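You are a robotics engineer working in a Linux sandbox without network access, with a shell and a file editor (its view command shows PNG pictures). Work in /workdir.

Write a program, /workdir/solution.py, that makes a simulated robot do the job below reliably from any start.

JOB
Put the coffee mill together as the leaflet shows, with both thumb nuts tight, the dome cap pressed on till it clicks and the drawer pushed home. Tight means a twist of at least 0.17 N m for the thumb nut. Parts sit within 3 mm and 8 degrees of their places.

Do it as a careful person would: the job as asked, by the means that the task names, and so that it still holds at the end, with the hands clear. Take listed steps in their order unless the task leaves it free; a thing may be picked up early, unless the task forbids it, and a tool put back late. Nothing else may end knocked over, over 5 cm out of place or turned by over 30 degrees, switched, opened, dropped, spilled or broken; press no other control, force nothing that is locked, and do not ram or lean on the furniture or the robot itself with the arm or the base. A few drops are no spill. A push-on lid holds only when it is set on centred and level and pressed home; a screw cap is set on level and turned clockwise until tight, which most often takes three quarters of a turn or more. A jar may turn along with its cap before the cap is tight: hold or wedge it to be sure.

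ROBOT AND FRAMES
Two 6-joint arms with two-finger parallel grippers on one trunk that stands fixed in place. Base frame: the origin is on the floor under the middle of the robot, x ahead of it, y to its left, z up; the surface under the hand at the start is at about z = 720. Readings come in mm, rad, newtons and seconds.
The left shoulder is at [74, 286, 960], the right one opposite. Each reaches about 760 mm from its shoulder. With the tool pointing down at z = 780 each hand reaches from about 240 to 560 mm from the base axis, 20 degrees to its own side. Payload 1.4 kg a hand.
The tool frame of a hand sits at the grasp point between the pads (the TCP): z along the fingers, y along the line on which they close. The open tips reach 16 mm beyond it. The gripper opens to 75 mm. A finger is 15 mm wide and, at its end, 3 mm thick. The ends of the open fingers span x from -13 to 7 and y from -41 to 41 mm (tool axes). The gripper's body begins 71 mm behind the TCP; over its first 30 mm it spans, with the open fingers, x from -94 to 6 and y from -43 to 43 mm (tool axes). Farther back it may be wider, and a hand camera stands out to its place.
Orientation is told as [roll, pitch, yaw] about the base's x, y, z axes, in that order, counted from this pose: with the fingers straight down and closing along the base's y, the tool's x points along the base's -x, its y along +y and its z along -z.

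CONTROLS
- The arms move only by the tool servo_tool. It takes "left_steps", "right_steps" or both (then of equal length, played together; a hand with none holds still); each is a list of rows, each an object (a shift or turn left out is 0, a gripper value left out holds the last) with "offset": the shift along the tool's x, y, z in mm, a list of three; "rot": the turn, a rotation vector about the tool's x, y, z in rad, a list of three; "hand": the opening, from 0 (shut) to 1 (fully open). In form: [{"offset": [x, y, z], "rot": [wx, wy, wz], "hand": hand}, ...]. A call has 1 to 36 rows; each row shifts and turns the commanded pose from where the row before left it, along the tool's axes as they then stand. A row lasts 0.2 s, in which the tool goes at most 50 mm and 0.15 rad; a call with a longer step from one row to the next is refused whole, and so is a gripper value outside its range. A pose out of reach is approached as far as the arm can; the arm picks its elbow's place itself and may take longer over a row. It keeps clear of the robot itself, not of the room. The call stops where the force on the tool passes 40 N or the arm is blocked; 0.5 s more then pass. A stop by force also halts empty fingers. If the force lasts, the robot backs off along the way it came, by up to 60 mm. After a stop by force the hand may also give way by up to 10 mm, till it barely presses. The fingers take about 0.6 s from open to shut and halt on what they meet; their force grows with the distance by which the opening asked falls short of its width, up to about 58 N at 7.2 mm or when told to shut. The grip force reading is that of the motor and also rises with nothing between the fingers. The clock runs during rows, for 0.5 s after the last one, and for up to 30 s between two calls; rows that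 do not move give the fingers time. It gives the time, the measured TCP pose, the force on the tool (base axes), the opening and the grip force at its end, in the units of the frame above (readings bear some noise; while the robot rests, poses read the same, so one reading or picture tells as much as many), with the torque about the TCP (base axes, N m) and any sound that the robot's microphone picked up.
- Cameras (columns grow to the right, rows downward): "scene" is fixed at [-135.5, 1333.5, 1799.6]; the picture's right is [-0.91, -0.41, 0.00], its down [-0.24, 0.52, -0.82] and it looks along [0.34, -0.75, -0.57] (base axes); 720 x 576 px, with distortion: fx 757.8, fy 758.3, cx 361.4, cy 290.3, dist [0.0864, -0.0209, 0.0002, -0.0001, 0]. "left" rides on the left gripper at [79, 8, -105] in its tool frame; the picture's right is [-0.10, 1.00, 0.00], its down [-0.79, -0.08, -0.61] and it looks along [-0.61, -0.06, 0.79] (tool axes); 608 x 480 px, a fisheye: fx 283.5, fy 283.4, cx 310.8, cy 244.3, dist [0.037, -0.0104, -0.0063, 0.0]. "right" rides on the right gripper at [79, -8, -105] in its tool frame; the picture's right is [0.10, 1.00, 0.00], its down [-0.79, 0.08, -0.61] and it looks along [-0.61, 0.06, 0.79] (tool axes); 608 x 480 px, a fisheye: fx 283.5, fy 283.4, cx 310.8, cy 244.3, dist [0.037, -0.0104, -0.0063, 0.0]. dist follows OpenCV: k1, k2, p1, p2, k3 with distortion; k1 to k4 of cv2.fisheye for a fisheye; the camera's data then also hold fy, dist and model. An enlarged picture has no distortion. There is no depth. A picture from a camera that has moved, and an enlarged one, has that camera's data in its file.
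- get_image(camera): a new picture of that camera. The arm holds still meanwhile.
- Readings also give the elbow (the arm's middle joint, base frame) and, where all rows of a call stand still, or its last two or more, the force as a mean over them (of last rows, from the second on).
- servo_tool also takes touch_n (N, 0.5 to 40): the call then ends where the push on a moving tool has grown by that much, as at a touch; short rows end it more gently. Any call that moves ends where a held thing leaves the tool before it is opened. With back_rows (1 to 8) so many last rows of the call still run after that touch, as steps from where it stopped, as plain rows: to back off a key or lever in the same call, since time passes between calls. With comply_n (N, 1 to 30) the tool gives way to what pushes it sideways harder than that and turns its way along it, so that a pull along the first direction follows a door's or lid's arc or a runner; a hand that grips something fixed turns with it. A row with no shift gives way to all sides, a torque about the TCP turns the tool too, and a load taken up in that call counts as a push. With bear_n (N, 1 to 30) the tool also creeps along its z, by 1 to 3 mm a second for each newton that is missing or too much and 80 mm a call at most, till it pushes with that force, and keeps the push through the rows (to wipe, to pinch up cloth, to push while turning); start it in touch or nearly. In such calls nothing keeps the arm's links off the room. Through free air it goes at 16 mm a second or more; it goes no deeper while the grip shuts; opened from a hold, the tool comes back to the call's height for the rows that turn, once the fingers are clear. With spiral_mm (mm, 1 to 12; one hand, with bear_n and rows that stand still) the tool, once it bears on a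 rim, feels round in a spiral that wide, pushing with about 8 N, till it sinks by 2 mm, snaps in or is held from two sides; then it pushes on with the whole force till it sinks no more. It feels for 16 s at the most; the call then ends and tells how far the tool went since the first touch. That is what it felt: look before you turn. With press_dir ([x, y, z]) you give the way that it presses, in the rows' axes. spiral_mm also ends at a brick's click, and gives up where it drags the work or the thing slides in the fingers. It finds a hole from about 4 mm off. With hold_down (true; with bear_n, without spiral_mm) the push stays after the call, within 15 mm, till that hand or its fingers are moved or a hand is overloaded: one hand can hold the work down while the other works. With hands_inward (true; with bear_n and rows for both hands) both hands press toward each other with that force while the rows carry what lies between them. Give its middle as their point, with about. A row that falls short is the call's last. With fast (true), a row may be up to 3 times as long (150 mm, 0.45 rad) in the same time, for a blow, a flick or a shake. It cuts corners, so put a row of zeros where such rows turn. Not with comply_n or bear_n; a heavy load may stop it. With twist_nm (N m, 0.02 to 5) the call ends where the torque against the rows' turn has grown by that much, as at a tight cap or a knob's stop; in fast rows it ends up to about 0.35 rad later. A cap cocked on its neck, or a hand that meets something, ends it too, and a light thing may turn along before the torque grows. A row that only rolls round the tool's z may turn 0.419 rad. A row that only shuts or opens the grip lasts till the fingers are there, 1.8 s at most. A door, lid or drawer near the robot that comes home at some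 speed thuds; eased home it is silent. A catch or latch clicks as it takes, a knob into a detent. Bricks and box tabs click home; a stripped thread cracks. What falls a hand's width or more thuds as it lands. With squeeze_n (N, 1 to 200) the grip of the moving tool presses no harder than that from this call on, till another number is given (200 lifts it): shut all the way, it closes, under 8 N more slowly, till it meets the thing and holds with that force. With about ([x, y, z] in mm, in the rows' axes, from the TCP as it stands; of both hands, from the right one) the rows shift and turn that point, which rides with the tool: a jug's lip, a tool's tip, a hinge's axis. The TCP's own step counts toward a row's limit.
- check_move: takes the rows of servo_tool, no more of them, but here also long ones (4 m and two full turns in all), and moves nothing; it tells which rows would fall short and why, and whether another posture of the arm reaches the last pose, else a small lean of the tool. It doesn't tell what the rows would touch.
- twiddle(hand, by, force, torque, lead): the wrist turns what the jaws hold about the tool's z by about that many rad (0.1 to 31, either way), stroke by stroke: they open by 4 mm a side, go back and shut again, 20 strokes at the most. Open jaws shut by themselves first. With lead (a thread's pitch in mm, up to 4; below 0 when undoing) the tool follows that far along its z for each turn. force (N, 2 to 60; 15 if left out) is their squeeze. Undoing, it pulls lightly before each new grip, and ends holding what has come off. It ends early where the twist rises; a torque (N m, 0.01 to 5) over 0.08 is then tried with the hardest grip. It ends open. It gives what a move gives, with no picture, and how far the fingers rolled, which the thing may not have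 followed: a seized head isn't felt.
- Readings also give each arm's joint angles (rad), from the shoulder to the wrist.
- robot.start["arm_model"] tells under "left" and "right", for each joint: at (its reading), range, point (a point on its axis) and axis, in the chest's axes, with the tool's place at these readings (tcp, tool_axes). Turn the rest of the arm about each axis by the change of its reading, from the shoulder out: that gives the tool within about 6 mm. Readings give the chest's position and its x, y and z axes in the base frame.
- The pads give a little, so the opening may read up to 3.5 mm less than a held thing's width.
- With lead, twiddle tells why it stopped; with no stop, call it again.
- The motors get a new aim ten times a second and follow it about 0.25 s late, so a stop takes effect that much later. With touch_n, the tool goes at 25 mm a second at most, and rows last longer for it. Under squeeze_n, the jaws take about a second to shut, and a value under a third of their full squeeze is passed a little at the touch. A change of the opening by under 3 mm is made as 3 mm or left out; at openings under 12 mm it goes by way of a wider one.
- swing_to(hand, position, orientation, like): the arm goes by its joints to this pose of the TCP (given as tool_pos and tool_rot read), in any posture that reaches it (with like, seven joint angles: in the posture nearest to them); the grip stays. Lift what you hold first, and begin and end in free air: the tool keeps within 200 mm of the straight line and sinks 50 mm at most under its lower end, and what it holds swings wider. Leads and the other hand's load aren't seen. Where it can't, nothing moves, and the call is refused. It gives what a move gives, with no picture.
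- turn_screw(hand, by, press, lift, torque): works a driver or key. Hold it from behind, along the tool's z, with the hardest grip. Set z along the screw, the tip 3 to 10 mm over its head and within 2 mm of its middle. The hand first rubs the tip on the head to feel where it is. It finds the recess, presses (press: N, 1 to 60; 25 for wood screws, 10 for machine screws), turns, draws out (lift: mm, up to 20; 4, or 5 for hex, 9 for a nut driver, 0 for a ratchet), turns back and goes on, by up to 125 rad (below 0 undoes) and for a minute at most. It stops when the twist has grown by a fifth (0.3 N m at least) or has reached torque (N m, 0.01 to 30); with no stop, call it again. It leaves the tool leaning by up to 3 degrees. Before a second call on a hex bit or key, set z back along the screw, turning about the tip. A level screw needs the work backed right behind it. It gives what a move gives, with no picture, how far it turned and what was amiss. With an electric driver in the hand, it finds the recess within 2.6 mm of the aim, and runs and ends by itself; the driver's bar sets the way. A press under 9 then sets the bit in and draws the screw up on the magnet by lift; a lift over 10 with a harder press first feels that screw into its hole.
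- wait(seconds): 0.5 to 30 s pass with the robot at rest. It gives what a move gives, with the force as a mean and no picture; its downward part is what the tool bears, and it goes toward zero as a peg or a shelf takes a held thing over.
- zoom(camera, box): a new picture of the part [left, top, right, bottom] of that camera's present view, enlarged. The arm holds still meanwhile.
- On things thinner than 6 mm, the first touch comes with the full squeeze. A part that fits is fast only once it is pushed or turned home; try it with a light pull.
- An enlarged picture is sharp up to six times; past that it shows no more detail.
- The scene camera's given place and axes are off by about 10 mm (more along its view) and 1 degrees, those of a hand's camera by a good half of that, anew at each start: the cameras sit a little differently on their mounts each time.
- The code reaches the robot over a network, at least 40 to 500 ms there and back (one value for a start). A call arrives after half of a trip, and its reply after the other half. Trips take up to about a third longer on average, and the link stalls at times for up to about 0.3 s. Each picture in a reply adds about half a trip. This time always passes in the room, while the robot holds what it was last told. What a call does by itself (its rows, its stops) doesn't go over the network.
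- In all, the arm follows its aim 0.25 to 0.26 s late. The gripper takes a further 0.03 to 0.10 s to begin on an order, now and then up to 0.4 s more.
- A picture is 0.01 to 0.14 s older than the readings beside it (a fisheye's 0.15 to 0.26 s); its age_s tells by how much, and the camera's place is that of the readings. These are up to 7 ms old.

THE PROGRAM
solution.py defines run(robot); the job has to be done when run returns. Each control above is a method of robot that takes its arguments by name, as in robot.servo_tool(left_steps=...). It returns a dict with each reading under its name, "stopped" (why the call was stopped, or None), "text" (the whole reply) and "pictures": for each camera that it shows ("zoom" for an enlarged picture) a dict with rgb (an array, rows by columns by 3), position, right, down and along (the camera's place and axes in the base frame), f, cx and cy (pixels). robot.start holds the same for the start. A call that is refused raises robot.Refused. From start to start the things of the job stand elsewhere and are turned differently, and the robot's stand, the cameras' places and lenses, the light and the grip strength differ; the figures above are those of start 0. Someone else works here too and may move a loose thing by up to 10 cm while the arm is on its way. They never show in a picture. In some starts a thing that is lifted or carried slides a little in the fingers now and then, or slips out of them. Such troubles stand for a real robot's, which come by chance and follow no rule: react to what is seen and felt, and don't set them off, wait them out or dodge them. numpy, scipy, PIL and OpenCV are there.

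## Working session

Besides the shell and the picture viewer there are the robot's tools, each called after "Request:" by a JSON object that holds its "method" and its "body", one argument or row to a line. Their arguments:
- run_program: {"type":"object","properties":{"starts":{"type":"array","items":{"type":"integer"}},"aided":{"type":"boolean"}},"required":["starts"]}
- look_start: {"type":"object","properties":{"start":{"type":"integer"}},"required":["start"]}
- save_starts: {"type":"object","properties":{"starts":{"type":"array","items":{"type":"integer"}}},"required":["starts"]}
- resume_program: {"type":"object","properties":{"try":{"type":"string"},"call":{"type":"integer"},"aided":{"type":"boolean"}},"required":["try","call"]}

Start 0 reads:
t: 0.0
left_tool_pos: [272.8, 32.8, 985.5]
left_tool_rot: [0.0, -0.009, 0.0]
left_wrist_force: [-0.1, 0.5, -0.6]
left_wrist_torque: [-0.01, -0.02, -0.01]
left_finger_gap: 75.0
left_finger_force: 0.1
left_joint angles: [0.808, 0.379, 0.0, 1.349, 1.407, 1.578, 0.806]
left_elbow: [141.0, 215.1, 1205.1]
right_tool_pos: [328.0, -221.9, 985.2]
right_tool_rot: [-0.003, -0.003, 0.0]
right_wrist_force: [-0.1, -0.3, 0.5]
right_wrist_torque: [0.0, 0.01, 0.0]
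right_finger_gap: 75.0
right_finger_force: 0.0
right_joint angles: [0.248, 0.185, 0.0, 1.6, 1.353, 1.576, 0.248]
right_elbow: [125.8, -282.9, 1219.2]
chest position: [-0.0, 0.1, 959.9]
chest axes: [[1.0, -0.0002, 0.0], [0.0002, 1.0, 0.0], [0.0, 0.0, 1.0]]
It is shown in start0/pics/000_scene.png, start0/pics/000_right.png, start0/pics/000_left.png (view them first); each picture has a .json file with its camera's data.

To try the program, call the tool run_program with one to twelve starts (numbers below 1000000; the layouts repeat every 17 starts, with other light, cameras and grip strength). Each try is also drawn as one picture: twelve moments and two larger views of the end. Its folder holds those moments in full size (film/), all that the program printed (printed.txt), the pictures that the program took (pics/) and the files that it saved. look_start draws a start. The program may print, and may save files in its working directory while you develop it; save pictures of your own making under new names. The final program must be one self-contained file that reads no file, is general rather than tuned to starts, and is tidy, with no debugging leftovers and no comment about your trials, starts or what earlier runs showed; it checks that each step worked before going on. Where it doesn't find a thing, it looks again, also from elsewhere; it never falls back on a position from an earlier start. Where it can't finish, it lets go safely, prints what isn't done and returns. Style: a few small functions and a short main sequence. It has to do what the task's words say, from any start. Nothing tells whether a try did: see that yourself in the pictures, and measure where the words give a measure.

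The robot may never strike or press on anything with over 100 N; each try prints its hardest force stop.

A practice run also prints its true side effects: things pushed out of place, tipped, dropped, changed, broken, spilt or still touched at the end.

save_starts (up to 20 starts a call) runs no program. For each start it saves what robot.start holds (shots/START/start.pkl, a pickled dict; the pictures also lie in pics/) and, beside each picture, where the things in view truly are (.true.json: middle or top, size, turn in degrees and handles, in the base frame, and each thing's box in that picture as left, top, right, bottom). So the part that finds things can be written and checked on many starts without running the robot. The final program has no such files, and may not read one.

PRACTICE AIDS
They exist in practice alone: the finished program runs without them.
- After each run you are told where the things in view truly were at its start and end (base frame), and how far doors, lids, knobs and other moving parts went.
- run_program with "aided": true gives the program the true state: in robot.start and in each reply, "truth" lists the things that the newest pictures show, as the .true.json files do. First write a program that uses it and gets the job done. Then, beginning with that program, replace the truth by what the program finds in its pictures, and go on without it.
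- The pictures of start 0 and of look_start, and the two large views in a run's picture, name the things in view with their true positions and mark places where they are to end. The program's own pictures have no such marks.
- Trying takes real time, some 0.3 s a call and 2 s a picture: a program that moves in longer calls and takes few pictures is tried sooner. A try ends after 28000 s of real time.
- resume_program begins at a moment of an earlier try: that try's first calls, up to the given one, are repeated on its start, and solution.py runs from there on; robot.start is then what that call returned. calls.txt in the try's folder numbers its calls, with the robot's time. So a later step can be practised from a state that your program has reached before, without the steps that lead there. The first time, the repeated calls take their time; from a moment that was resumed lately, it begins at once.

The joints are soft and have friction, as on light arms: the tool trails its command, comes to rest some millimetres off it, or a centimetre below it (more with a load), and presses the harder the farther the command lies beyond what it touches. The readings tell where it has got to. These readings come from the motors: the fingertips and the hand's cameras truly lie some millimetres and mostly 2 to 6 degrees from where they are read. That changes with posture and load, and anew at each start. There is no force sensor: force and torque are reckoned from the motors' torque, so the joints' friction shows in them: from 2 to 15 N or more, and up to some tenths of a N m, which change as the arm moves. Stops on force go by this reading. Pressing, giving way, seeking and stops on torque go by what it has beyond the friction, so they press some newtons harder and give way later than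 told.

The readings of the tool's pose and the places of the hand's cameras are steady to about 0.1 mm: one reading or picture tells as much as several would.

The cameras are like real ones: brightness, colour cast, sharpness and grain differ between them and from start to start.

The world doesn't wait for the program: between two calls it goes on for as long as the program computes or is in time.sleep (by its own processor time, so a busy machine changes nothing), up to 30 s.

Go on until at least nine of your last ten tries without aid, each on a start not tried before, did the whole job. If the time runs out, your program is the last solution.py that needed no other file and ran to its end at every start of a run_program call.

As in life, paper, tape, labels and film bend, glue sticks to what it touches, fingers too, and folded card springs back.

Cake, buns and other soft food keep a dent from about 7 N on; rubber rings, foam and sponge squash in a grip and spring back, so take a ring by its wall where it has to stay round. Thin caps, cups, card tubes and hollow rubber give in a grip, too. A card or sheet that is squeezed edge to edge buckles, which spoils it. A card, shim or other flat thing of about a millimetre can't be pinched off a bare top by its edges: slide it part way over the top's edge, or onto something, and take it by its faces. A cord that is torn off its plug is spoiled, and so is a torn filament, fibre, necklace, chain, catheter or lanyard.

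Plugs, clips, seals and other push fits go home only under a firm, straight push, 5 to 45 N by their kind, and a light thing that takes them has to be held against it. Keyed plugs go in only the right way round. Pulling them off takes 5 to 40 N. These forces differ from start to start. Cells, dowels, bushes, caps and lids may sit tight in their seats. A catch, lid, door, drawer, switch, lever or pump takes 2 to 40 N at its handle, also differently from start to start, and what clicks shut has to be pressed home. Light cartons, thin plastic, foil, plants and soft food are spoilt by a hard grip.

```bash
cd /workdir; ls -laR . | head -50; cat start0/pics/*.json; nproc; free -g; python3 -V; pip list 2>/dev/null
```

```text
.:
total 16
drwxr-xr-x  4 agent agent 4096 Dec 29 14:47 .
drwxr-xr-x 22 root  root  4096 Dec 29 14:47 ..
drwxr-xr-x  2 agent agent 4096 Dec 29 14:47 pics
drwxr-xr-x  3 agent agent 4096 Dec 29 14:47 start0

./pics:
total 8
drwxr-xr-x 2 agent agent 4096 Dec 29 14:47 .
drwxr-xr-x 4 agent agent 4096 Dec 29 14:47 ..

./start0:
total 12
drwxr-xr-x 3 agent agent 4096 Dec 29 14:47 .
drwxr-xr-x 4 agent agent 4096 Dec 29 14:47 ..
drwxr-xr-x 2 agent agent 4096 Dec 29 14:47 pics

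./start0/pics:
total 1408
drwxr-xr-x 2 agent agent   4096 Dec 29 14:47 .
drwxr-xr-x 3 agent agent   4096 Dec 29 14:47 ..
-rw-r--r-- 1 agent agent    268 Jan  1  1970 000_left.json
-rw-r--r-- 1 agent agent 372179 Jan  1  1970 000_left.png
-rw-r--r-- 1 agent agent    271 Jan  1  1970 000_right.json
-rw-r--r-- 1 agent agent 366149 Jan  1  1970 000_right.png
-rw-r--r-- 1 agent agent    278 Jan  1  1970 000_scene.json
-rw-r--r-- 1 agent agent 679886 Jan  1  1970 000_scene.png
{"position": [192.6, 42.0, 1091.0], "right": [0.096, 0.9954, 0.0017], "down": [0.7818, -0.0765, 0.6189], "along": [0.6162, -0.0581, -0.7855], "f": 283.5, "cx": 310.8, "cy": 244.3, "fy": 283.4, "dist": [0.037, -0.0104, -0.0063, 0.0], "model": "fisheye", "age_s": 0.209}{"position": [249.3, -228.1, 1089.1], "right": [-0.0993, 0.9951, -0.0029], "down": [0.7845, 0.0801, 0.6149], "along": [0.6121, 0.0587, -0.7886], "f": 283.5, "cx": 310.8, "cy": 244.3, "fy": 283.4, "dist": [0.037, -0.0104, -0.0063, 0.0], "model": "fisheye", "age_s": 0.237}{"position": [-135.5, 1333.5, 1799.6], "right": [-0.9105, -0.4134, 0.0], "down": [-0.2352, 0.5179, -0.8225], "along": [0.3401, -0.7489, -0.5688], "f": 757.8, "cx": 361.4, "cy": 290.3, "fy": 758.3, "dist": [0.0864, -0.0209, 0.0002, -0.0001, 0], "model": "radial", "age_s": 0.069}2
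               total        used        free      shared  buff/cache   available
Mem:               3           0           3           0           0           3
Swap:              0           0           0
Python 3.13.15
```

View /workdir/start0/pics/000_scene.png

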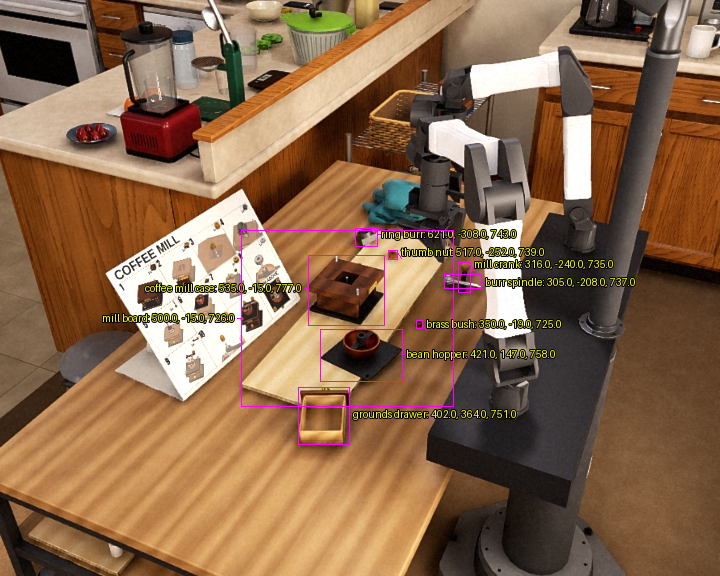

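View /workdir/start0/pics/000_right.png

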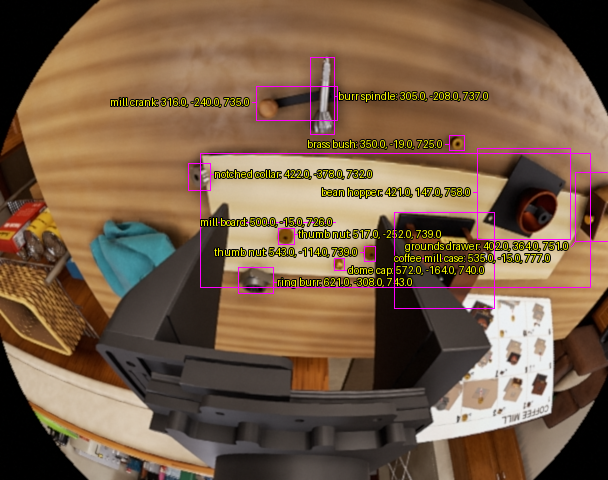

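View /workdir/start0/pics/000_left.png

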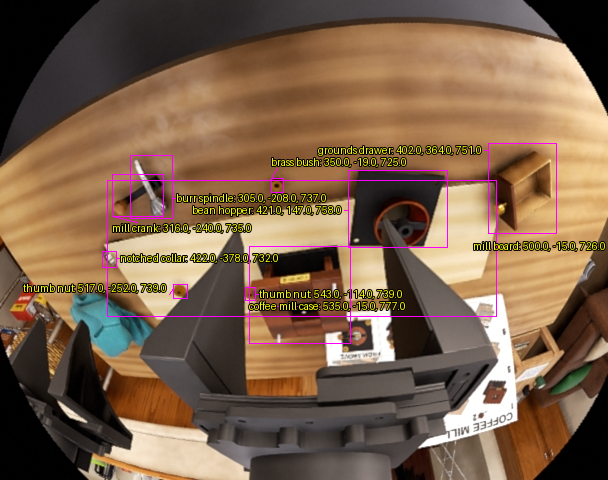

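Request:
{"method": "save_starts", "body": {
  "starts": [0,1,2,3,4,5,6,7,8,9,10,11,12,13,14,15,16]
}}

```text
shots/0: start.pkl, pics/000_scene.true.json, pics/000_right.true.json, pics/000_left.true.json
shots/1: start.pkl, pics/000_scene.true.json, pics/000_right.true.json, pics/000_left.true.json
shots/2: start.pkl, pics/000_scene.true.json, pics/000_right.true.json, pics/000_left.true.json
shots/3: start.pkl, pics/000_scene.true.json, pics/000_right.true.json, pics/000_left.true.json
shots/4: start.pkl, pics/000_scene.true.json, pics/000_right.true.json, pics/000_left.true.json
shots/5: start.pkl, pics/000_scene.true.json, pics/000_right.true.json, pics/000_left.true.json
shots/6: start.pkl, pics/000_scene.true.json, pics/000_right.true.json, pics/000_left.true.json
shots/7: start.pkl, pics/000_scene.true.json, pics/000_right.true.json, pics/000_left.true.json
shots/8: start.pkl, pics/000_scene.true.json, pics/000_right.true.json, pics/000_left.true.json
shots/9: start.pkl, pics/000_scene.true.json, pics/000_right.true.json, pics/000_left.true.json
shots/10: start.pkl, pics/000_scene.true.json, pics/000_right.true.json, pics/000_left.true.json
shots/11: start.pkl, pics/000_scene.true.json, pics/000_right.true.json, pics/000_left.true.json
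shots/12: start.pkl, pics/000_scene.true.json, pics/000_right.true.json, pics/000_left.true.json
shots/13: start.pkl, pics/000_scene.true.json, pics/000_right.true.json, pics/000_left.true.json
shots/14: start.pkl, pics/000_scene.true.json, pics/000_right.true.json, pics/000_left.true.json
shots/15: start.pkl, pics/000_scene.true.json, pics/000_right.true.json, pics/000_left.true.json
shots/16: start.pkl, pics/000_scene.true.json, pics/000_right.true.json, pics/000_left.true.json
```

```bash
cd /workdir; cat > solution.py <<'E'
import numpy as np, pickle
def run(robot):
    s=robot.start
    print({k:(v if k!='pictures' else list(v)) for k,v in s.items()})
    for box in ([100,180,310,410],[100,230,210,350],[180,180,300,300],[140,300,260,410],[200,250,310,360],[290,240,400,330],[310,310,410,390],[280,370,370,450],[430,250,500,310],[340,215,420,275]):
        r=robot.zoom(camera='scene',box=box)
    print(r['text'])
    print({k:(v if k!='pictures' else {a:{c:d if c!='rgb' else d.shape for c,d in b.items()} for a,b in v.items()}) for k,v in r.items()})
E
```

```text
(no output)
```

Request:
{"method": "run_program", "body": {
  "starts": [0],
  "aided": true
}}

```text
start 0: the program ran to its end; ended at 3 s after 10 calls; force stops 0; side effects: none; picture: runs/002_start0/film.png
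truly, at the start (base frame, mm): brass bush middle [350.0, -19.0, 725.0], turned 41.0 degrees; ring burr middle [621.0, -308.0, 743.0], turned -40.0 degrees; burr spindle middle [305.0, -208.0, 737.0], turned -100.0 degrees; bean hopper middle [421.0, 147.0, 758.0], turned -101.0 degrees; notched collar middle [422.0, -378.0, 732.0], turned -152.0 degrees; mill crank middle [316.0, -240.0, 735.0], turned -77.0 degrees; grounds drawer middle [402.0, 364.0, 751.0], turned 22.0 degrees; thumb nut middle [543.0, -114.0, 739.0], turned -180.0 degrees; thumb nut middle [517.0, -252.0, 739.0], turned 61.0 degrees; dome cap middle [572.0, -164.0, 740.0], turned -60.0 degrees; coffee mill case middle [535.0, -15.0, 777.0], turned -90.0 degrees; mill board middle [500.0, -15.0, 726.0], turned -90.0 degrees
truly, at the end (base frame, mm): brass bush middle [350.0, -19.0, 725.0], turned 41.0 degrees; ring burr middle [621.0, -308.0, 743.0], turned -40.0 degrees; burr spindle middle [305.0, -208.0, 737.0], turned -100.0 degrees; bean hopper middle [421.0, 147.0, 758.0], turned -101.0 degrees; notched collar middle [422.0, -378.0, 732.0], turned -152.0 degrees; mill crank middle [316.0, -240.0, 735.0], turned -77.0 degrees; grounds drawer middle [402.0, 364.0, 751.0], turned 22.0 degrees; thumb nut middle [543.0, -114.0, 739.0], turned -180.0 degrees; thumb nut middle [517.0, -252.0, 739.0], turned 61.0 degrees; dome cap middle [572.0, -164.0, 740.0], turned -60.0 degrees; coffee mill case middle [535.0, -15.0, 777.0], turned -90.0 degrees; mill board middle [500.0, -15.0, 726.0], turned -90.0 degrees
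[-0.2452, 0.9695, 0.0], [0.0, 0.0, 0.0], [-0.2452, 0.9695, 0.0], [-0.2452, 0.9695, 0.0], [-0.9695, -0.2452, -0.0032], [0.0043, -0.0039, -1.0]], 'slides': [False, False, False, False, False, False, False], 'tcp': [327.9, -221.9, 25.2], 'tool_axes': [[-1.0, 0.0003, -0.0043], [0.0003, 1.0, -0.0039], [0.0043, -0.0039, -1.0]]}}}
9.00 times; it has an f, cx and cy of its own
{'stopped': None, 'text': '9.00 times; it has an f, cx and cy of its own', '9.00 times; it has an f, cx and cy of its own': '', 'truth': [{'name': 'brass bush', 'centre': [350.0, -19.0, 725.0], 'size': [16.0, 16.0, 10.0], 'yaw': 41.0, 'tilt': 0, 'foot_top_z': [720.0, 730.0]}, {'name': 'ring burr', 'centre': [621.0, -308.0, 743.0], 'size': [44.0, 44.0, 28.0], 'yaw': -40.0, 'tilt': 18, 'foot_top_z': [720.0, 766.0]}, {'name': 'burr spindle', 'centre': [305.0, -208.0, 737.0], 'size': [30.0, 30.0, 90.0], 'yaw': -100.0, 'tilt': 88, 'foot_top_z': [717.0, 756.0]}, {'name': 'bean hopper', 'centre': [421.0, 147.0, 758.0], 'size': [130.0, 130.0, 53.0], 'yaw': -101.0, 'tilt': 0, 'foot_top_z': [732.0, 785.0]}, {'name': 'notched collar', 'centre': [422.0, -378.0, 732.0], 'size': [34.0, 34.0, 9.0], 'yaw': -152.0, 'tilt': 30, 'foot_top_z': [717.0, 748.0]}, {'name': 'mill crank', 'centre': [316.0, -240.0, 735.0], 'size': [94.0, 24.0, 31.0], 'yaw': -77.0, 'tilt': 0, 'foot_top_z': [720.0, 751.0]}, {'name': 'grounds drawer', 'centre': [402.0, 364.0, 751.0], 'size': [96.0, 118.0, 44.0], 'yaw': 22.0, 'tilt': 8, 'foot_top_z': [720.0, 782.0]}, {'name': 'thumb nut', 'centre': [543.0, -114.0, 739.0], 'size': [25.0, 25.0, 14.0], 'yaw': -180.0, 'tilt': 0, 'foot_top_z': [732.0, 746.0]}, {'name': 'thumb nut', 'centre': [517.0, -252.0, 739.0], 'size': [25.0, 25.0, 14.0], 'yaw': 61.0, 'tilt': 0, 'foot_top_z': [732.0, 746.0]}, {'name': 'dome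 cap', 'centre': [572.0, -164.0, 740.0], 'size': [16.0, 16.0, 17.0], 'yaw': -60.0, 'tilt': 0, 'foot_top_z': [732.0, 749.0]}, {'name': 'coffee mill case', 'centre': [535.0, -15.0, 777.0], 'size': [135.0, 135.0, 91.0], 'yaw': -90.0, 'tilt': 0, 'foot_top_z': [732.0, 823.0]}, {'name': 'mill board', 'centre': [500.0, -15.0, 726.0], 'size': [710.0, 220.0, 12.0], 'yaw': -90.0, 'tilt': 0, 'foot_top_z': [720.0, 732.0]}], 'pictures': {'zoom': {'position': array([-135.5, 1333.5, 1799.6]), 'right': array([-0.9105, -0.4134,  0.    ]), 'down': array([-0.2352,  0.5179, -0.8225]), 'along': array([ 0.3401, -0.7489, -0.5688]), 'f': 6820.3, 'cx': 192.8, 'cy': 696.5, 'age_s': 0.095, 'rgb': (579, 720, 3)}}}
```

```bash
cd /workdir; ls -R runs | head -60; cat runs/002_start0/calls.txt; cat runs/002_start0/printed.txt | head -c 9000; ls shots/0/pics; cat shots/0/pics/000_scene.true.json
```

```text
runs:
002_start0

runs/002_start0:
calls.txt
film
film.png
pics
printed.txt
solution.py

runs/002_start0/film:
00_0s.png
01_0s.png
02_0s.png
03_0s.png
04_0s.png
05_0s.png
06_3s.png
07_3s.png
08_3s.png
09_3s.png
10_3s.png
11_3s.png

runs/002_start0/pics:
000_left.json
000_left.png
000_right.json
000_right.png
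000_scene.json
000_scene.png
001_zoom.json
001_zoom.png
002_zoom.json
002_zoom.png
003_zoom.json
003_zoom.png
004_zoom.json
004_zoom.png
005_zoom.json
005_zoom.png
006_zoom.json
006_zoom.png
007_zoom.json
007_zoom.png
008_zoom.json
008_zoom.png
009_zoom.json
009_zoom.png
010_zoom.json
010_zoom.png
1 0.1 s zoom
2 0.4 s zoom
3 0.7 s zoom
4 1.1 s zoom
5 1.4 s zoom
6 1.7 s zoom
7 1.9 s zoom
8 2.3 s zoom
9 2.6 s zoom
10 2.9 s zoom
{'stopped': None, 'text': 't: 0.0\nleft_tool_pos: [272.8, 32.8, 985.5]\nleft_tool_rot: [0.0, -0.009, 0.0]\nleft_wrist_force: [-0.1, 0.5, -0.6]\nleft_wrist_torque: [-0.01, -0.02, -0.01]\nleft_finger_gap: 75.0\nleft_finger_force: 0.1\nleft_joint angles: [0.808, 0.379, 0.0, 1.349, 1.407, 1.578, 0.806]\nleft_elbow: [141.0, 215.1, 1205.1]\nright_tool_pos: [328.0, -221.9, 985.2]\nright_tool_rot: [-0.003, -0.003, 0.0]\nright_wrist_force: [-0.1, -0.3, 0.5]\nright_wrist_torque: [0.0, 0.01, 0.0]\nright_finger_gap: 75.0\nright_finger_force: 0.0\nright_joint angles: [0.248, 0.185, 0.0, 1.6, 1.353, 1.576, 0.248]\nright_elbow: [125.8, -282.9, 1219.2]\nchest position: [-0.0, 0.1, 959.9]\nchest axes: [[1.0, -0.0002, 0.0], [0.0002, 1.0, 0.0], [0.0, 0.0, 1.0]]', 't': 0.0, 'left_tool_pos': [272.8, 32.8, 985.5], 'left_tool_rot': [0.0, -0.009, 0.0], 'left_wrist_force': [-0.1, 0.5, -0.6], 'left_wrist_torque': [-0.01, -0.02, -0.01], 'left_finger_gap': 75.0, 'left_finger_force': 0.1, 'left_joint angles': [0.808, 0.379, 0.0, 1.349, 1.407, 1.578, 0.806], 'left_elbow': [141.0, 215.1, 1205.1], 'right_tool_pos': [328.0, -221.9, 985.2], 'right_tool_rot': [-0.003, -0.003, 0.0], 'right_wrist_force': [-0.1, -0.3, 0.5], 'right_wrist_torque': [0.0, 0.01, 0.0], 'right_finger_gap': 75.0, 'right_finger_force': 0.0, 'right_joint angles': [0.248, 0.185, 0.0, 1.6, 1.353, 1.576, 0.248], 'right_elbow':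 [125.8, -282.9, 1219.2], 'chest position': [-0.0, 0.1, 959.9], 'chest axes': [[1.0, -0.0002, 0.0], [0.0002, 1.0, 0.0], [0.0, 0.0, 1.0]], 'truth': [{'name': 'brass bush', 'centre': [350.0, -19.0, 725.0], 'size': [16.0, 16.0, 10.0], 'yaw': 41.0, 'tilt': 0, 'foot_top_z': [720.0, 730.0]}, {'name': 'ring burr', 'centre': [621.0, -308.0, 743.0], 'size': [44.0, 44.0, 28.0], 'yaw': -40.0, 'tilt': 18, 'foot_top_z': [720.0, 766.0]}, {'name': 'burr spindle', 'centre': [305.0, -208.0, 737.0], 'size': [30.0, 30.0, 90.0], 'yaw': -100.0, 'tilt': 88, 'foot_top_z': [717.0, 756.0]}, {'name': 'bean hopper', 'centre': [421.0, 147.0, 758.0], 'size': [130.0, 130.0, 53.0], 'yaw': -101.0, 'tilt': 0, 'foot_top_z': [732.0, 785.0]}, {'name': 'notched collar', 'centre': [422.0, -378.0, 732.0], 'size': [34.0, 34.0, 9.0], 'yaw': -152.0, 'tilt': 30, 'foot_top_z': [717.0, 748.0]}, {'name': 'mill crank', 'centre': [316.0, -240.0, 735.0], 'size': [94.0, 24.0, 31.0], 'yaw': -77.0, 'tilt': 0, 'foot_top_z': [720.0, 751.0]}, {'name': 'grounds drawer', 'centre': [402.0, 364.0, 751.0], 'size': [96.0, 118.0, 44.0], 'yaw': 22.0, 'tilt': 8, 'foot_top_z': [720.0, 782.0]}, {'name': 'thumb nut', 'centre': [543.0, -114.0, 739.0], 'size': [25.0, 25.0, 14.0], 'yaw': -180.0, 'tilt': 0, 'foot_top_z': [732.0, 746.0]}, {'name': 'thumb nut', 'centre': [517.0, -252.0, 739.0], 'size': [25.0, 25.0, 14.0], 'yaw': 61.0, 'tilt': 0, 'foot_top_z': [732.0, 746.0]}, {'name': 'dome cap', 'centre': [572.0, -164.0, 740.0], 'size': [16.0, 16.0, 17.0], 'yaw': -60.0, 'tilt': 0, 'foot_top_z': [732.0, 749.0]}, {'name': 'coffee mill case', 'centre': [535.0, -15.0, 777.0], 'size': [135.0, 135.0, 91.0], 'yaw': -90.0, 'tilt': 0, 'foot_top_z': [732.0, 823.0]}, {'name': 'mill board', 'centre': [500.0, -15.0, 726.0], 'size': [710.0, 220.0, 12.0],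 'yaw': -90.0, 'tilt': 0, 'foot_top_z': [720.0, 732.0]}], 'pictures': ['scene', 'right', 'left'], 'arm_model': {'left': {'at': [0.80774, 0.37874, 0.0, 1.34896, 1.40726, 1.57725, 0.80704], 'range': [[-2.58309, 3.01942], [-1.53589, 2.05949], [0.0, 0.0], [0.03491, 3.05433], [-1.53589, 1.53589], [0.03491, 3.10669], [-2.05949, 2.05949]], 'point': [[60.0, 300.0, -40.9], [73.8, 285.5, 0.0], [73.8, 285.5, 0.0], [141.3, 215.0, 245.3], [315.0, 33.3, 266.3], [342.6, 4.4, 192.6], [315.7, 33.0, 157.0]], 'axis': [[0.0, 0.0, -1.0], [0.7227, 0.6911, 0.0], [0.0, 0.0, 0.0], [0.7227, 0.6911, 0.0], [0.7227, 0.6911, 0.0], [0.6911, -0.7227, 0.0067], [-0.0092, 0.0004, 1.0]], 'slides': [False, False, False, False, False, False, False], 'tcp': [272.9, 33.0, 25.6], 'tool_axes': [[-1.0, 0.0006, -0.0092], [0.0006, 1.0, -0.0004], [0.0092, -0.0004, -1.0]]}, 'right': {'at': [0.24784, 0.18518, 0.0, 1.60117, 1.35211, 1.57551, 0.24801], 'range': [[-2.58309, 3.01942], [-1.53589, 2.05949], [0.0, 0.0], [0.03491, 3.05433], [-1.53589, 1.53589], [0.03491, 3.10669], [-2.05949, 2.05949]], 'point': [[60.0, -300.0, -40.9], [79.4, -295.1, 0.0], [79.4, -295.1, 0.0], [126.5, -283.1, 259.5], [371.0, -221.3, 265.7], [409.5, -211.6, 191.8], [371.4, -221.4, 156.4]], 'axis': [[0.0, 0.0, 1.0], [-0.2452, 0.9695, 0.0], [0.0, 0.0, 0.0], [-0.2452, 0.9695, 0.0], [-0.2452, 0.9695, 0.0], [-0.9695, -0.2452, -0.0032], [0.0043, -0.0039, -1.0]], 'slides': [False, False, False, False, False, False, False], 'tcp': [327.9, -221.9, 25.2], 'tool_axes': [[-1.0, 0.0003, -0.0043], [0.0003, 1.0, -0.0039], [0.0043, -0.0039, -1.0]]}}}
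9.00 times; it has an f, cx and cy of its own
{'stopped': None, 'text': '9.00 times; it has an f, cx and cy of its own', '9.00 times; it has an f, cx and cy of its own': '', 'truth': [{'name': 'brass bush', 'centre': [350.0, -19.0, 725.0], 'size': [16.0, 16.0, 10.0], 'yaw': 41.0, 'tilt': 0, 'foot_top_z': [720.0, 730.0]}, {'name': 'ring burr', 'centre': [621.0, -308.0, 743.0], 'size': [44.0, 44.0, 28.0], 'yaw': -40.0, 'tilt': 18, 'foot_top_z': [720.0, 766.0]}, {'name': 'burr spindle', 'centre': [305.0, -208.0, 737.0], 'size': [30.0, 30.0, 90.0], 'yaw': -100.0, 'tilt': 88, 'foot_top_z': [717.0, 756.0]}, {'name': 'bean hopper', 'centre': [421.0, 147.0, 758.0], 'size': [130.0, 130.0, 53.0], 'yaw': -101.0, 'tilt': 0, 'foot_top_z': [732.0, 785.0]}, {'name': 'notched collar', 'centre': [422.0, -378.0, 732.0], 'size': [34.0, 34.0, 9.0], 'yaw': -152.0, 'tilt': 30, 'foot_top_z': [717.0, 748.0]}, {'name': 'mill crank', 'centre': [316.0, -240.0, 735.0], 'size': [94.0, 24.0, 31.0], 'yaw': -77.0, 'tilt': 0, 'foot_top_z': [720.0, 751.0]}, {'name': 'grounds drawer', 'centre': [402.0, 364.0, 751.0], 'size': [96.0, 118.0, 44.0], 'yaw': 22.0, 'tilt': 8, 'foot_top_z': [720.0, 782.0]}, {'name': 'thumb nut', 'centre': [543.0, -114.0, 739.0], 'size': [25.0, 25.0, 14.0], 'yaw': -180.0, 'tilt': 0, 'foot_top_z': [732.0, 746.0]}, {'name': 'thumb nut', 'centre': [517.0, -252.0, 739.0], 'size': [25.0, 25.0, 14.0], 'yaw': 61.0, 'tilt': 0, 'foot_top_z': [732.0, 746.0]}, {'name': 'dome cap', 'centre': [572.0, -164.0, 740.0], 'size': [16.0, 16.0, 17.0], 'yaw': -60.0, 'tilt': 0, 'foot_top_z': [732.0, 749.0]}, {'name': 'coffee mill case', 'centre': [535.0, -15.0, 777.0], 'size': [135.0, 135.0, 91.0], 'yaw': -90.0, 'tilt': 0, 'foot_top_z': [732.0, 823.0]}, {'name': 'mill board', 'centre': [500.0, -15.0, 726.0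], 'size': [710.0, 220.0, 12.0], 'yaw': -90.0, 'tilt': 0, 'foot_top_z': [720.0, 732.0]}], 'pictures': {'zoom': {'position': array([-135.5, 1333.5, 1799.6]), 'right': array([-0.9105, -0.4134,  0.    ]), 'down': array([-0.2352,  0.5179, -0.8225]), 'along': array([ 0.3401, -0.7489, -0.5688]), 'f': 6820.3, 'cx': 192.8, 'cy': 696.5, 'age_s': 0.095, 'rgb': (579, 720, 3)}}}
000_left.json
000_left.png
000_left.true.json
000_right.json
000_right.png
000_right.true.json
000_scene.json
000_scene.png
000_scene.true.json
{"time_s": 0.0, "things": [{"name": "brass bush", "centre": [350.0, -19.0, 725.0], "size": [16.0, 16.0, 10.0], "yaw": 41.0, "tilt": 0, "foot_top_z": [720.0, 730.0], "box": [416, 320, 422, 328]}, {"name": "ring burr", "centre": [621.0, -308.0, 743.0], "size": [44.0, 44.0, 28.0], "yaw": -40.0, "tilt": 18, "foot_top_z": [720.0, 766.0], "box": [355, 228, 377, 246]}, {"name": "burr spindle", "centre": [305.0, -208.0, 737.0], "size": [30.0, 30.0, 90.0], "yaw": -100.0, "tilt": 88, "foot_top_z": [717.0, 756.0], "box": [444, 274, 481, 288]}, {"name": "bean hopper", "centre": [421.0, 147.0, 758.0], "size": [130.0, 130.0, 53.0], "yaw": -101.0, "tilt": 0, "foot_top_z": [732.0, 785.0], "box": [320, 329, 402, 381]}, {"name": "notched collar", "centre": [422.0, -378.0, 732.0], "size": [34.0, 34.0, 9.0], "yaw": -152.0, "tilt": 30, "foot_top_z": [717.0, 748.0]}, {"name": "mill crank", "centre": [316.0, -240.0, 735.0], "size": [94.0, 24.0, 31.0], "yaw": -77.0, "tilt": 0, "foot_top_z": [720.0, 751.0], "box": [458, 262, 470, 292]}, {"name": "grounds drawer", "centre": [402.0, 364.0, 751.0], "size": [96.0, 118.0, 44.0], "yaw": 22.0, "tilt": 8, "foot_top_z": [720.0, 782.0], "box": [298, 387, 349, 444]}, {"name": "thumb nut", "centre": [543.0, -114.0, 739.0], "size": [25.0, 25.0, 14.0], "yaw":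 -180.0, "tilt": 0, "foot_top_z": [732.0, 746.0]}, {"name": "thumb nut", "centre": [517.0, -252.0, 739.0], "size": [25.0, 25.0, 14.0], "yaw": 61.0, "tilt": 0, "foot_top_z": [732.0, 746.0], "box": [388, 250, 397, 259]}, {"name": "dome cap", "centre": [572.0, -164.0, 740.0], "size": [16.0, 16.0, 17.0], "yaw": -60.0, "tilt": 0, "foot_top_z": [732.0, 749.0]}, {"name": "coffee mill case", "centre": [535.0, -15.0, 777.0], "size": [135.0, 135.0, 91.0], "yaw": -90.0, "tilt": 0, "foot_top_z": [732.0, 823.0], "box": [308, 255, 384, 325]}, {"name": "mill board", "centre": [500.0, -15.0, 726.0], "size": [710.0, 220.0, 12.0], "yaw": -90.0, "tilt": 0, "foot_top_z": [720.0, 732.0], "box": [241, 230, 453, 406]}]}
```

View /workdir/runs/002_start0/pics/001_zoom.png

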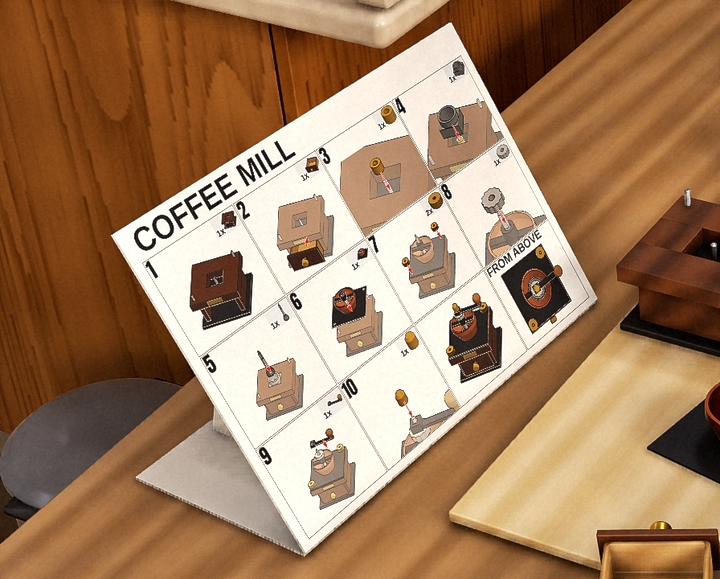

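View /workdir/runs/002_start0/pics/002_zoom.png

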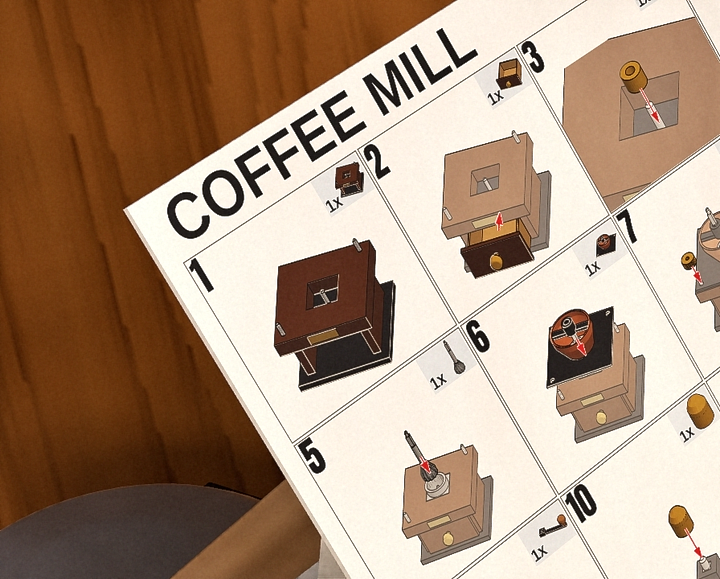

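View /workdir/runs/002_start0/pics/006_zoom.png

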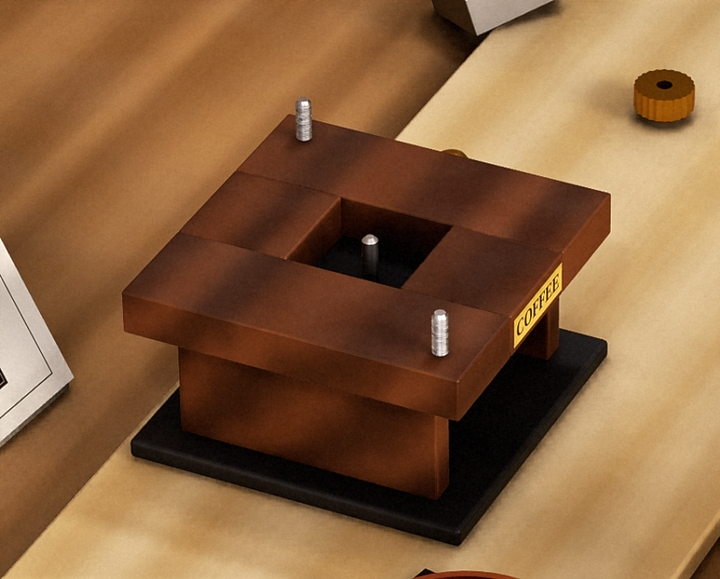

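View /workdir/runs/002_start0/film.png

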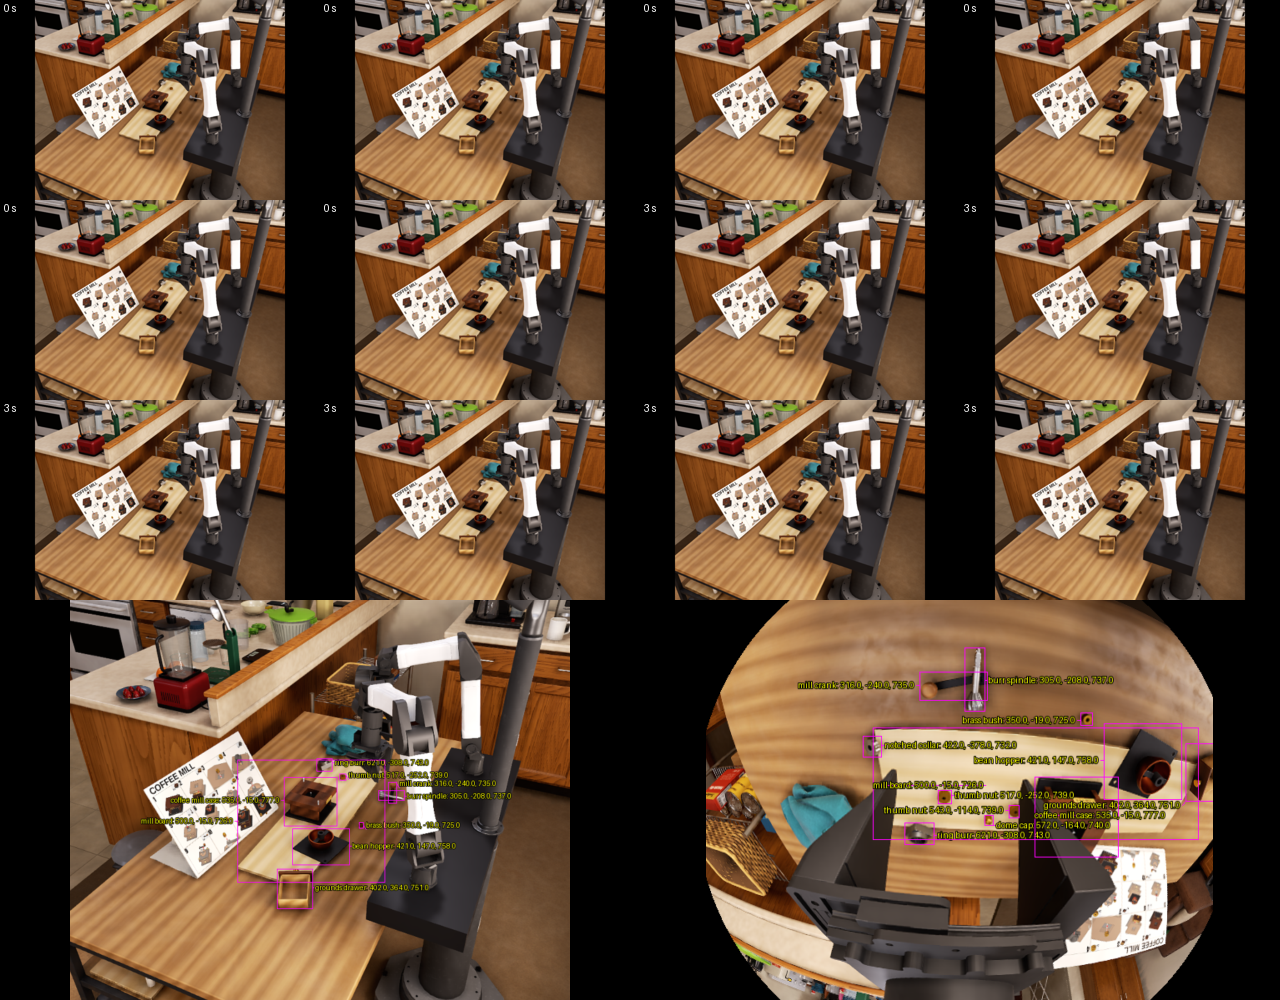

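```bash
cd /workdir; cat > /tmp/mont.py <<'E'
import sys,cv2,numpy as np
def mont(fs,out,cols,w=None):
    ims=[cv2.imread(f) if isinstance(f,str) else f for f in fs]
    if w: ims=[cv2.resize(i,(w,int(i.shape[0]*w/i.shape[1])),interpolation=cv2.INTER_AREA) for i in ims]
    H=max(i.shape[0] for i in ims);W=max(i.shape[1] for i in ims)
    rows=(len(ims)+cols-1)//cols
    M=np.zeros((rows*H,cols*W,3),np.uint8)
    for k,i in enumerate(ims):
        M[k//cols*H:k//cols*H+i.shape[0],k%cols*W:k%cols*W+i.shape[1]]=i
    cv2.imwrite(out,M)
if __name__=='__main__':
    mont(sys.argv[4:],sys.argv[1],int(sys.argv[2]),int(sys.argv[3]))
E
mkdir -p tools v; cp /tmp/mont.py tools/; P=runs/002_start0/pics; python3 tools/mont.py v/a.png 2 0 $P/003_zoom.png $P/004_zoom.png $P/005_zoom.png $P/007_zoom.png;  python3 tools/mont.py v/b.png 2 0 $P/008_zoom.png $P/009_zoom.png $P/010_zoom.png
python3 tools/mont.py v/c.png 4 450 $(for i in $(seq 1 16); do echo shots/$i/pics/000_scene.png; done)
python3 - <<'E'
import json,pickle
for s in range(17):
    d={}
    for c in ('scene','left','right'):
        for t in json.load(open(f'/workdir/shots/{s}/pics/000_{c}.true.json'))['things']:
            d[(t['name'],tuple(t['centre']))]=t
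    st=pickle.load(open(f'/workdir/shots/{s}/start.pkl','rb'))
    print('==',s,st['left_tool_pos'],st['right_tool_pos'],st['chest position'],st['pictures']['scene']['position'])
    print('; '.join(f"{k[0].split()[-1]} {[int(v) for v in k[1]]} y{int(t['yaw'])} t{t['tilt']}" for k,t in d.items()))
E
```

```text
== 0 [272.8, 32.8, 985.5] [328.0, -221.9, 985.2] [-0.0, 0.1, 959.9] [-135.5 1333.5 1799.6]
bush [350, -19, 725] y41 t0; burr [621, -308, 743] y-40 t18; spindle [305, -208, 737] y-100 t88; hopper [421, 147, 758] y-101 t0; collar [422, -378, 732] y-152 t30; crank [316, -240, 735] y-77 t0; drawer [402, 364, 751] y22 t8; nut [543, -114, 739] y-180 t0; nut [517, -252, 739] y61 t0; cap [572, -164, 740] y-60 t0; case [535, -15, 777] y-90 t0; board [500, -15, 726] y-90 t0
== 1 [301.1, 143.0, 1028.4] [293.5, -161.1, 985.4] [-0.1, -0.2, 960.0] [ 219.2  185.3 1821. ]
bush [407, 49, 737] y86 t0; burr [533, -280, 746] y29 t0; spindle [352, -196, 765] y103 t0; hopper [465, 198, 758] y-90 t0; collar [338, -281, 724] y56 t0; crank [381, -101, 747] y-29 t0; drawer [490, 433, 749] y53 t6; nut [560, -72, 739] y101 t0; nut [523, -117, 739] y30 t0; cap [395, -211, 740] y-56 t0; case [535, 35, 777] y-90 t0; board [500, 35, 726] y-90 t0
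== 2 [249.4, 109.6, 1032.7] [339.3, -202.8, 985.2] [-0.0, -0.0, 960.1] [  -6.1  683.3 1390.6]Traceback (most recent call last):
  File "<stdin>", line 9, in <module>
  File "<stdin>", line 9, in <genexpr>
KeyError: 'yaw'
```

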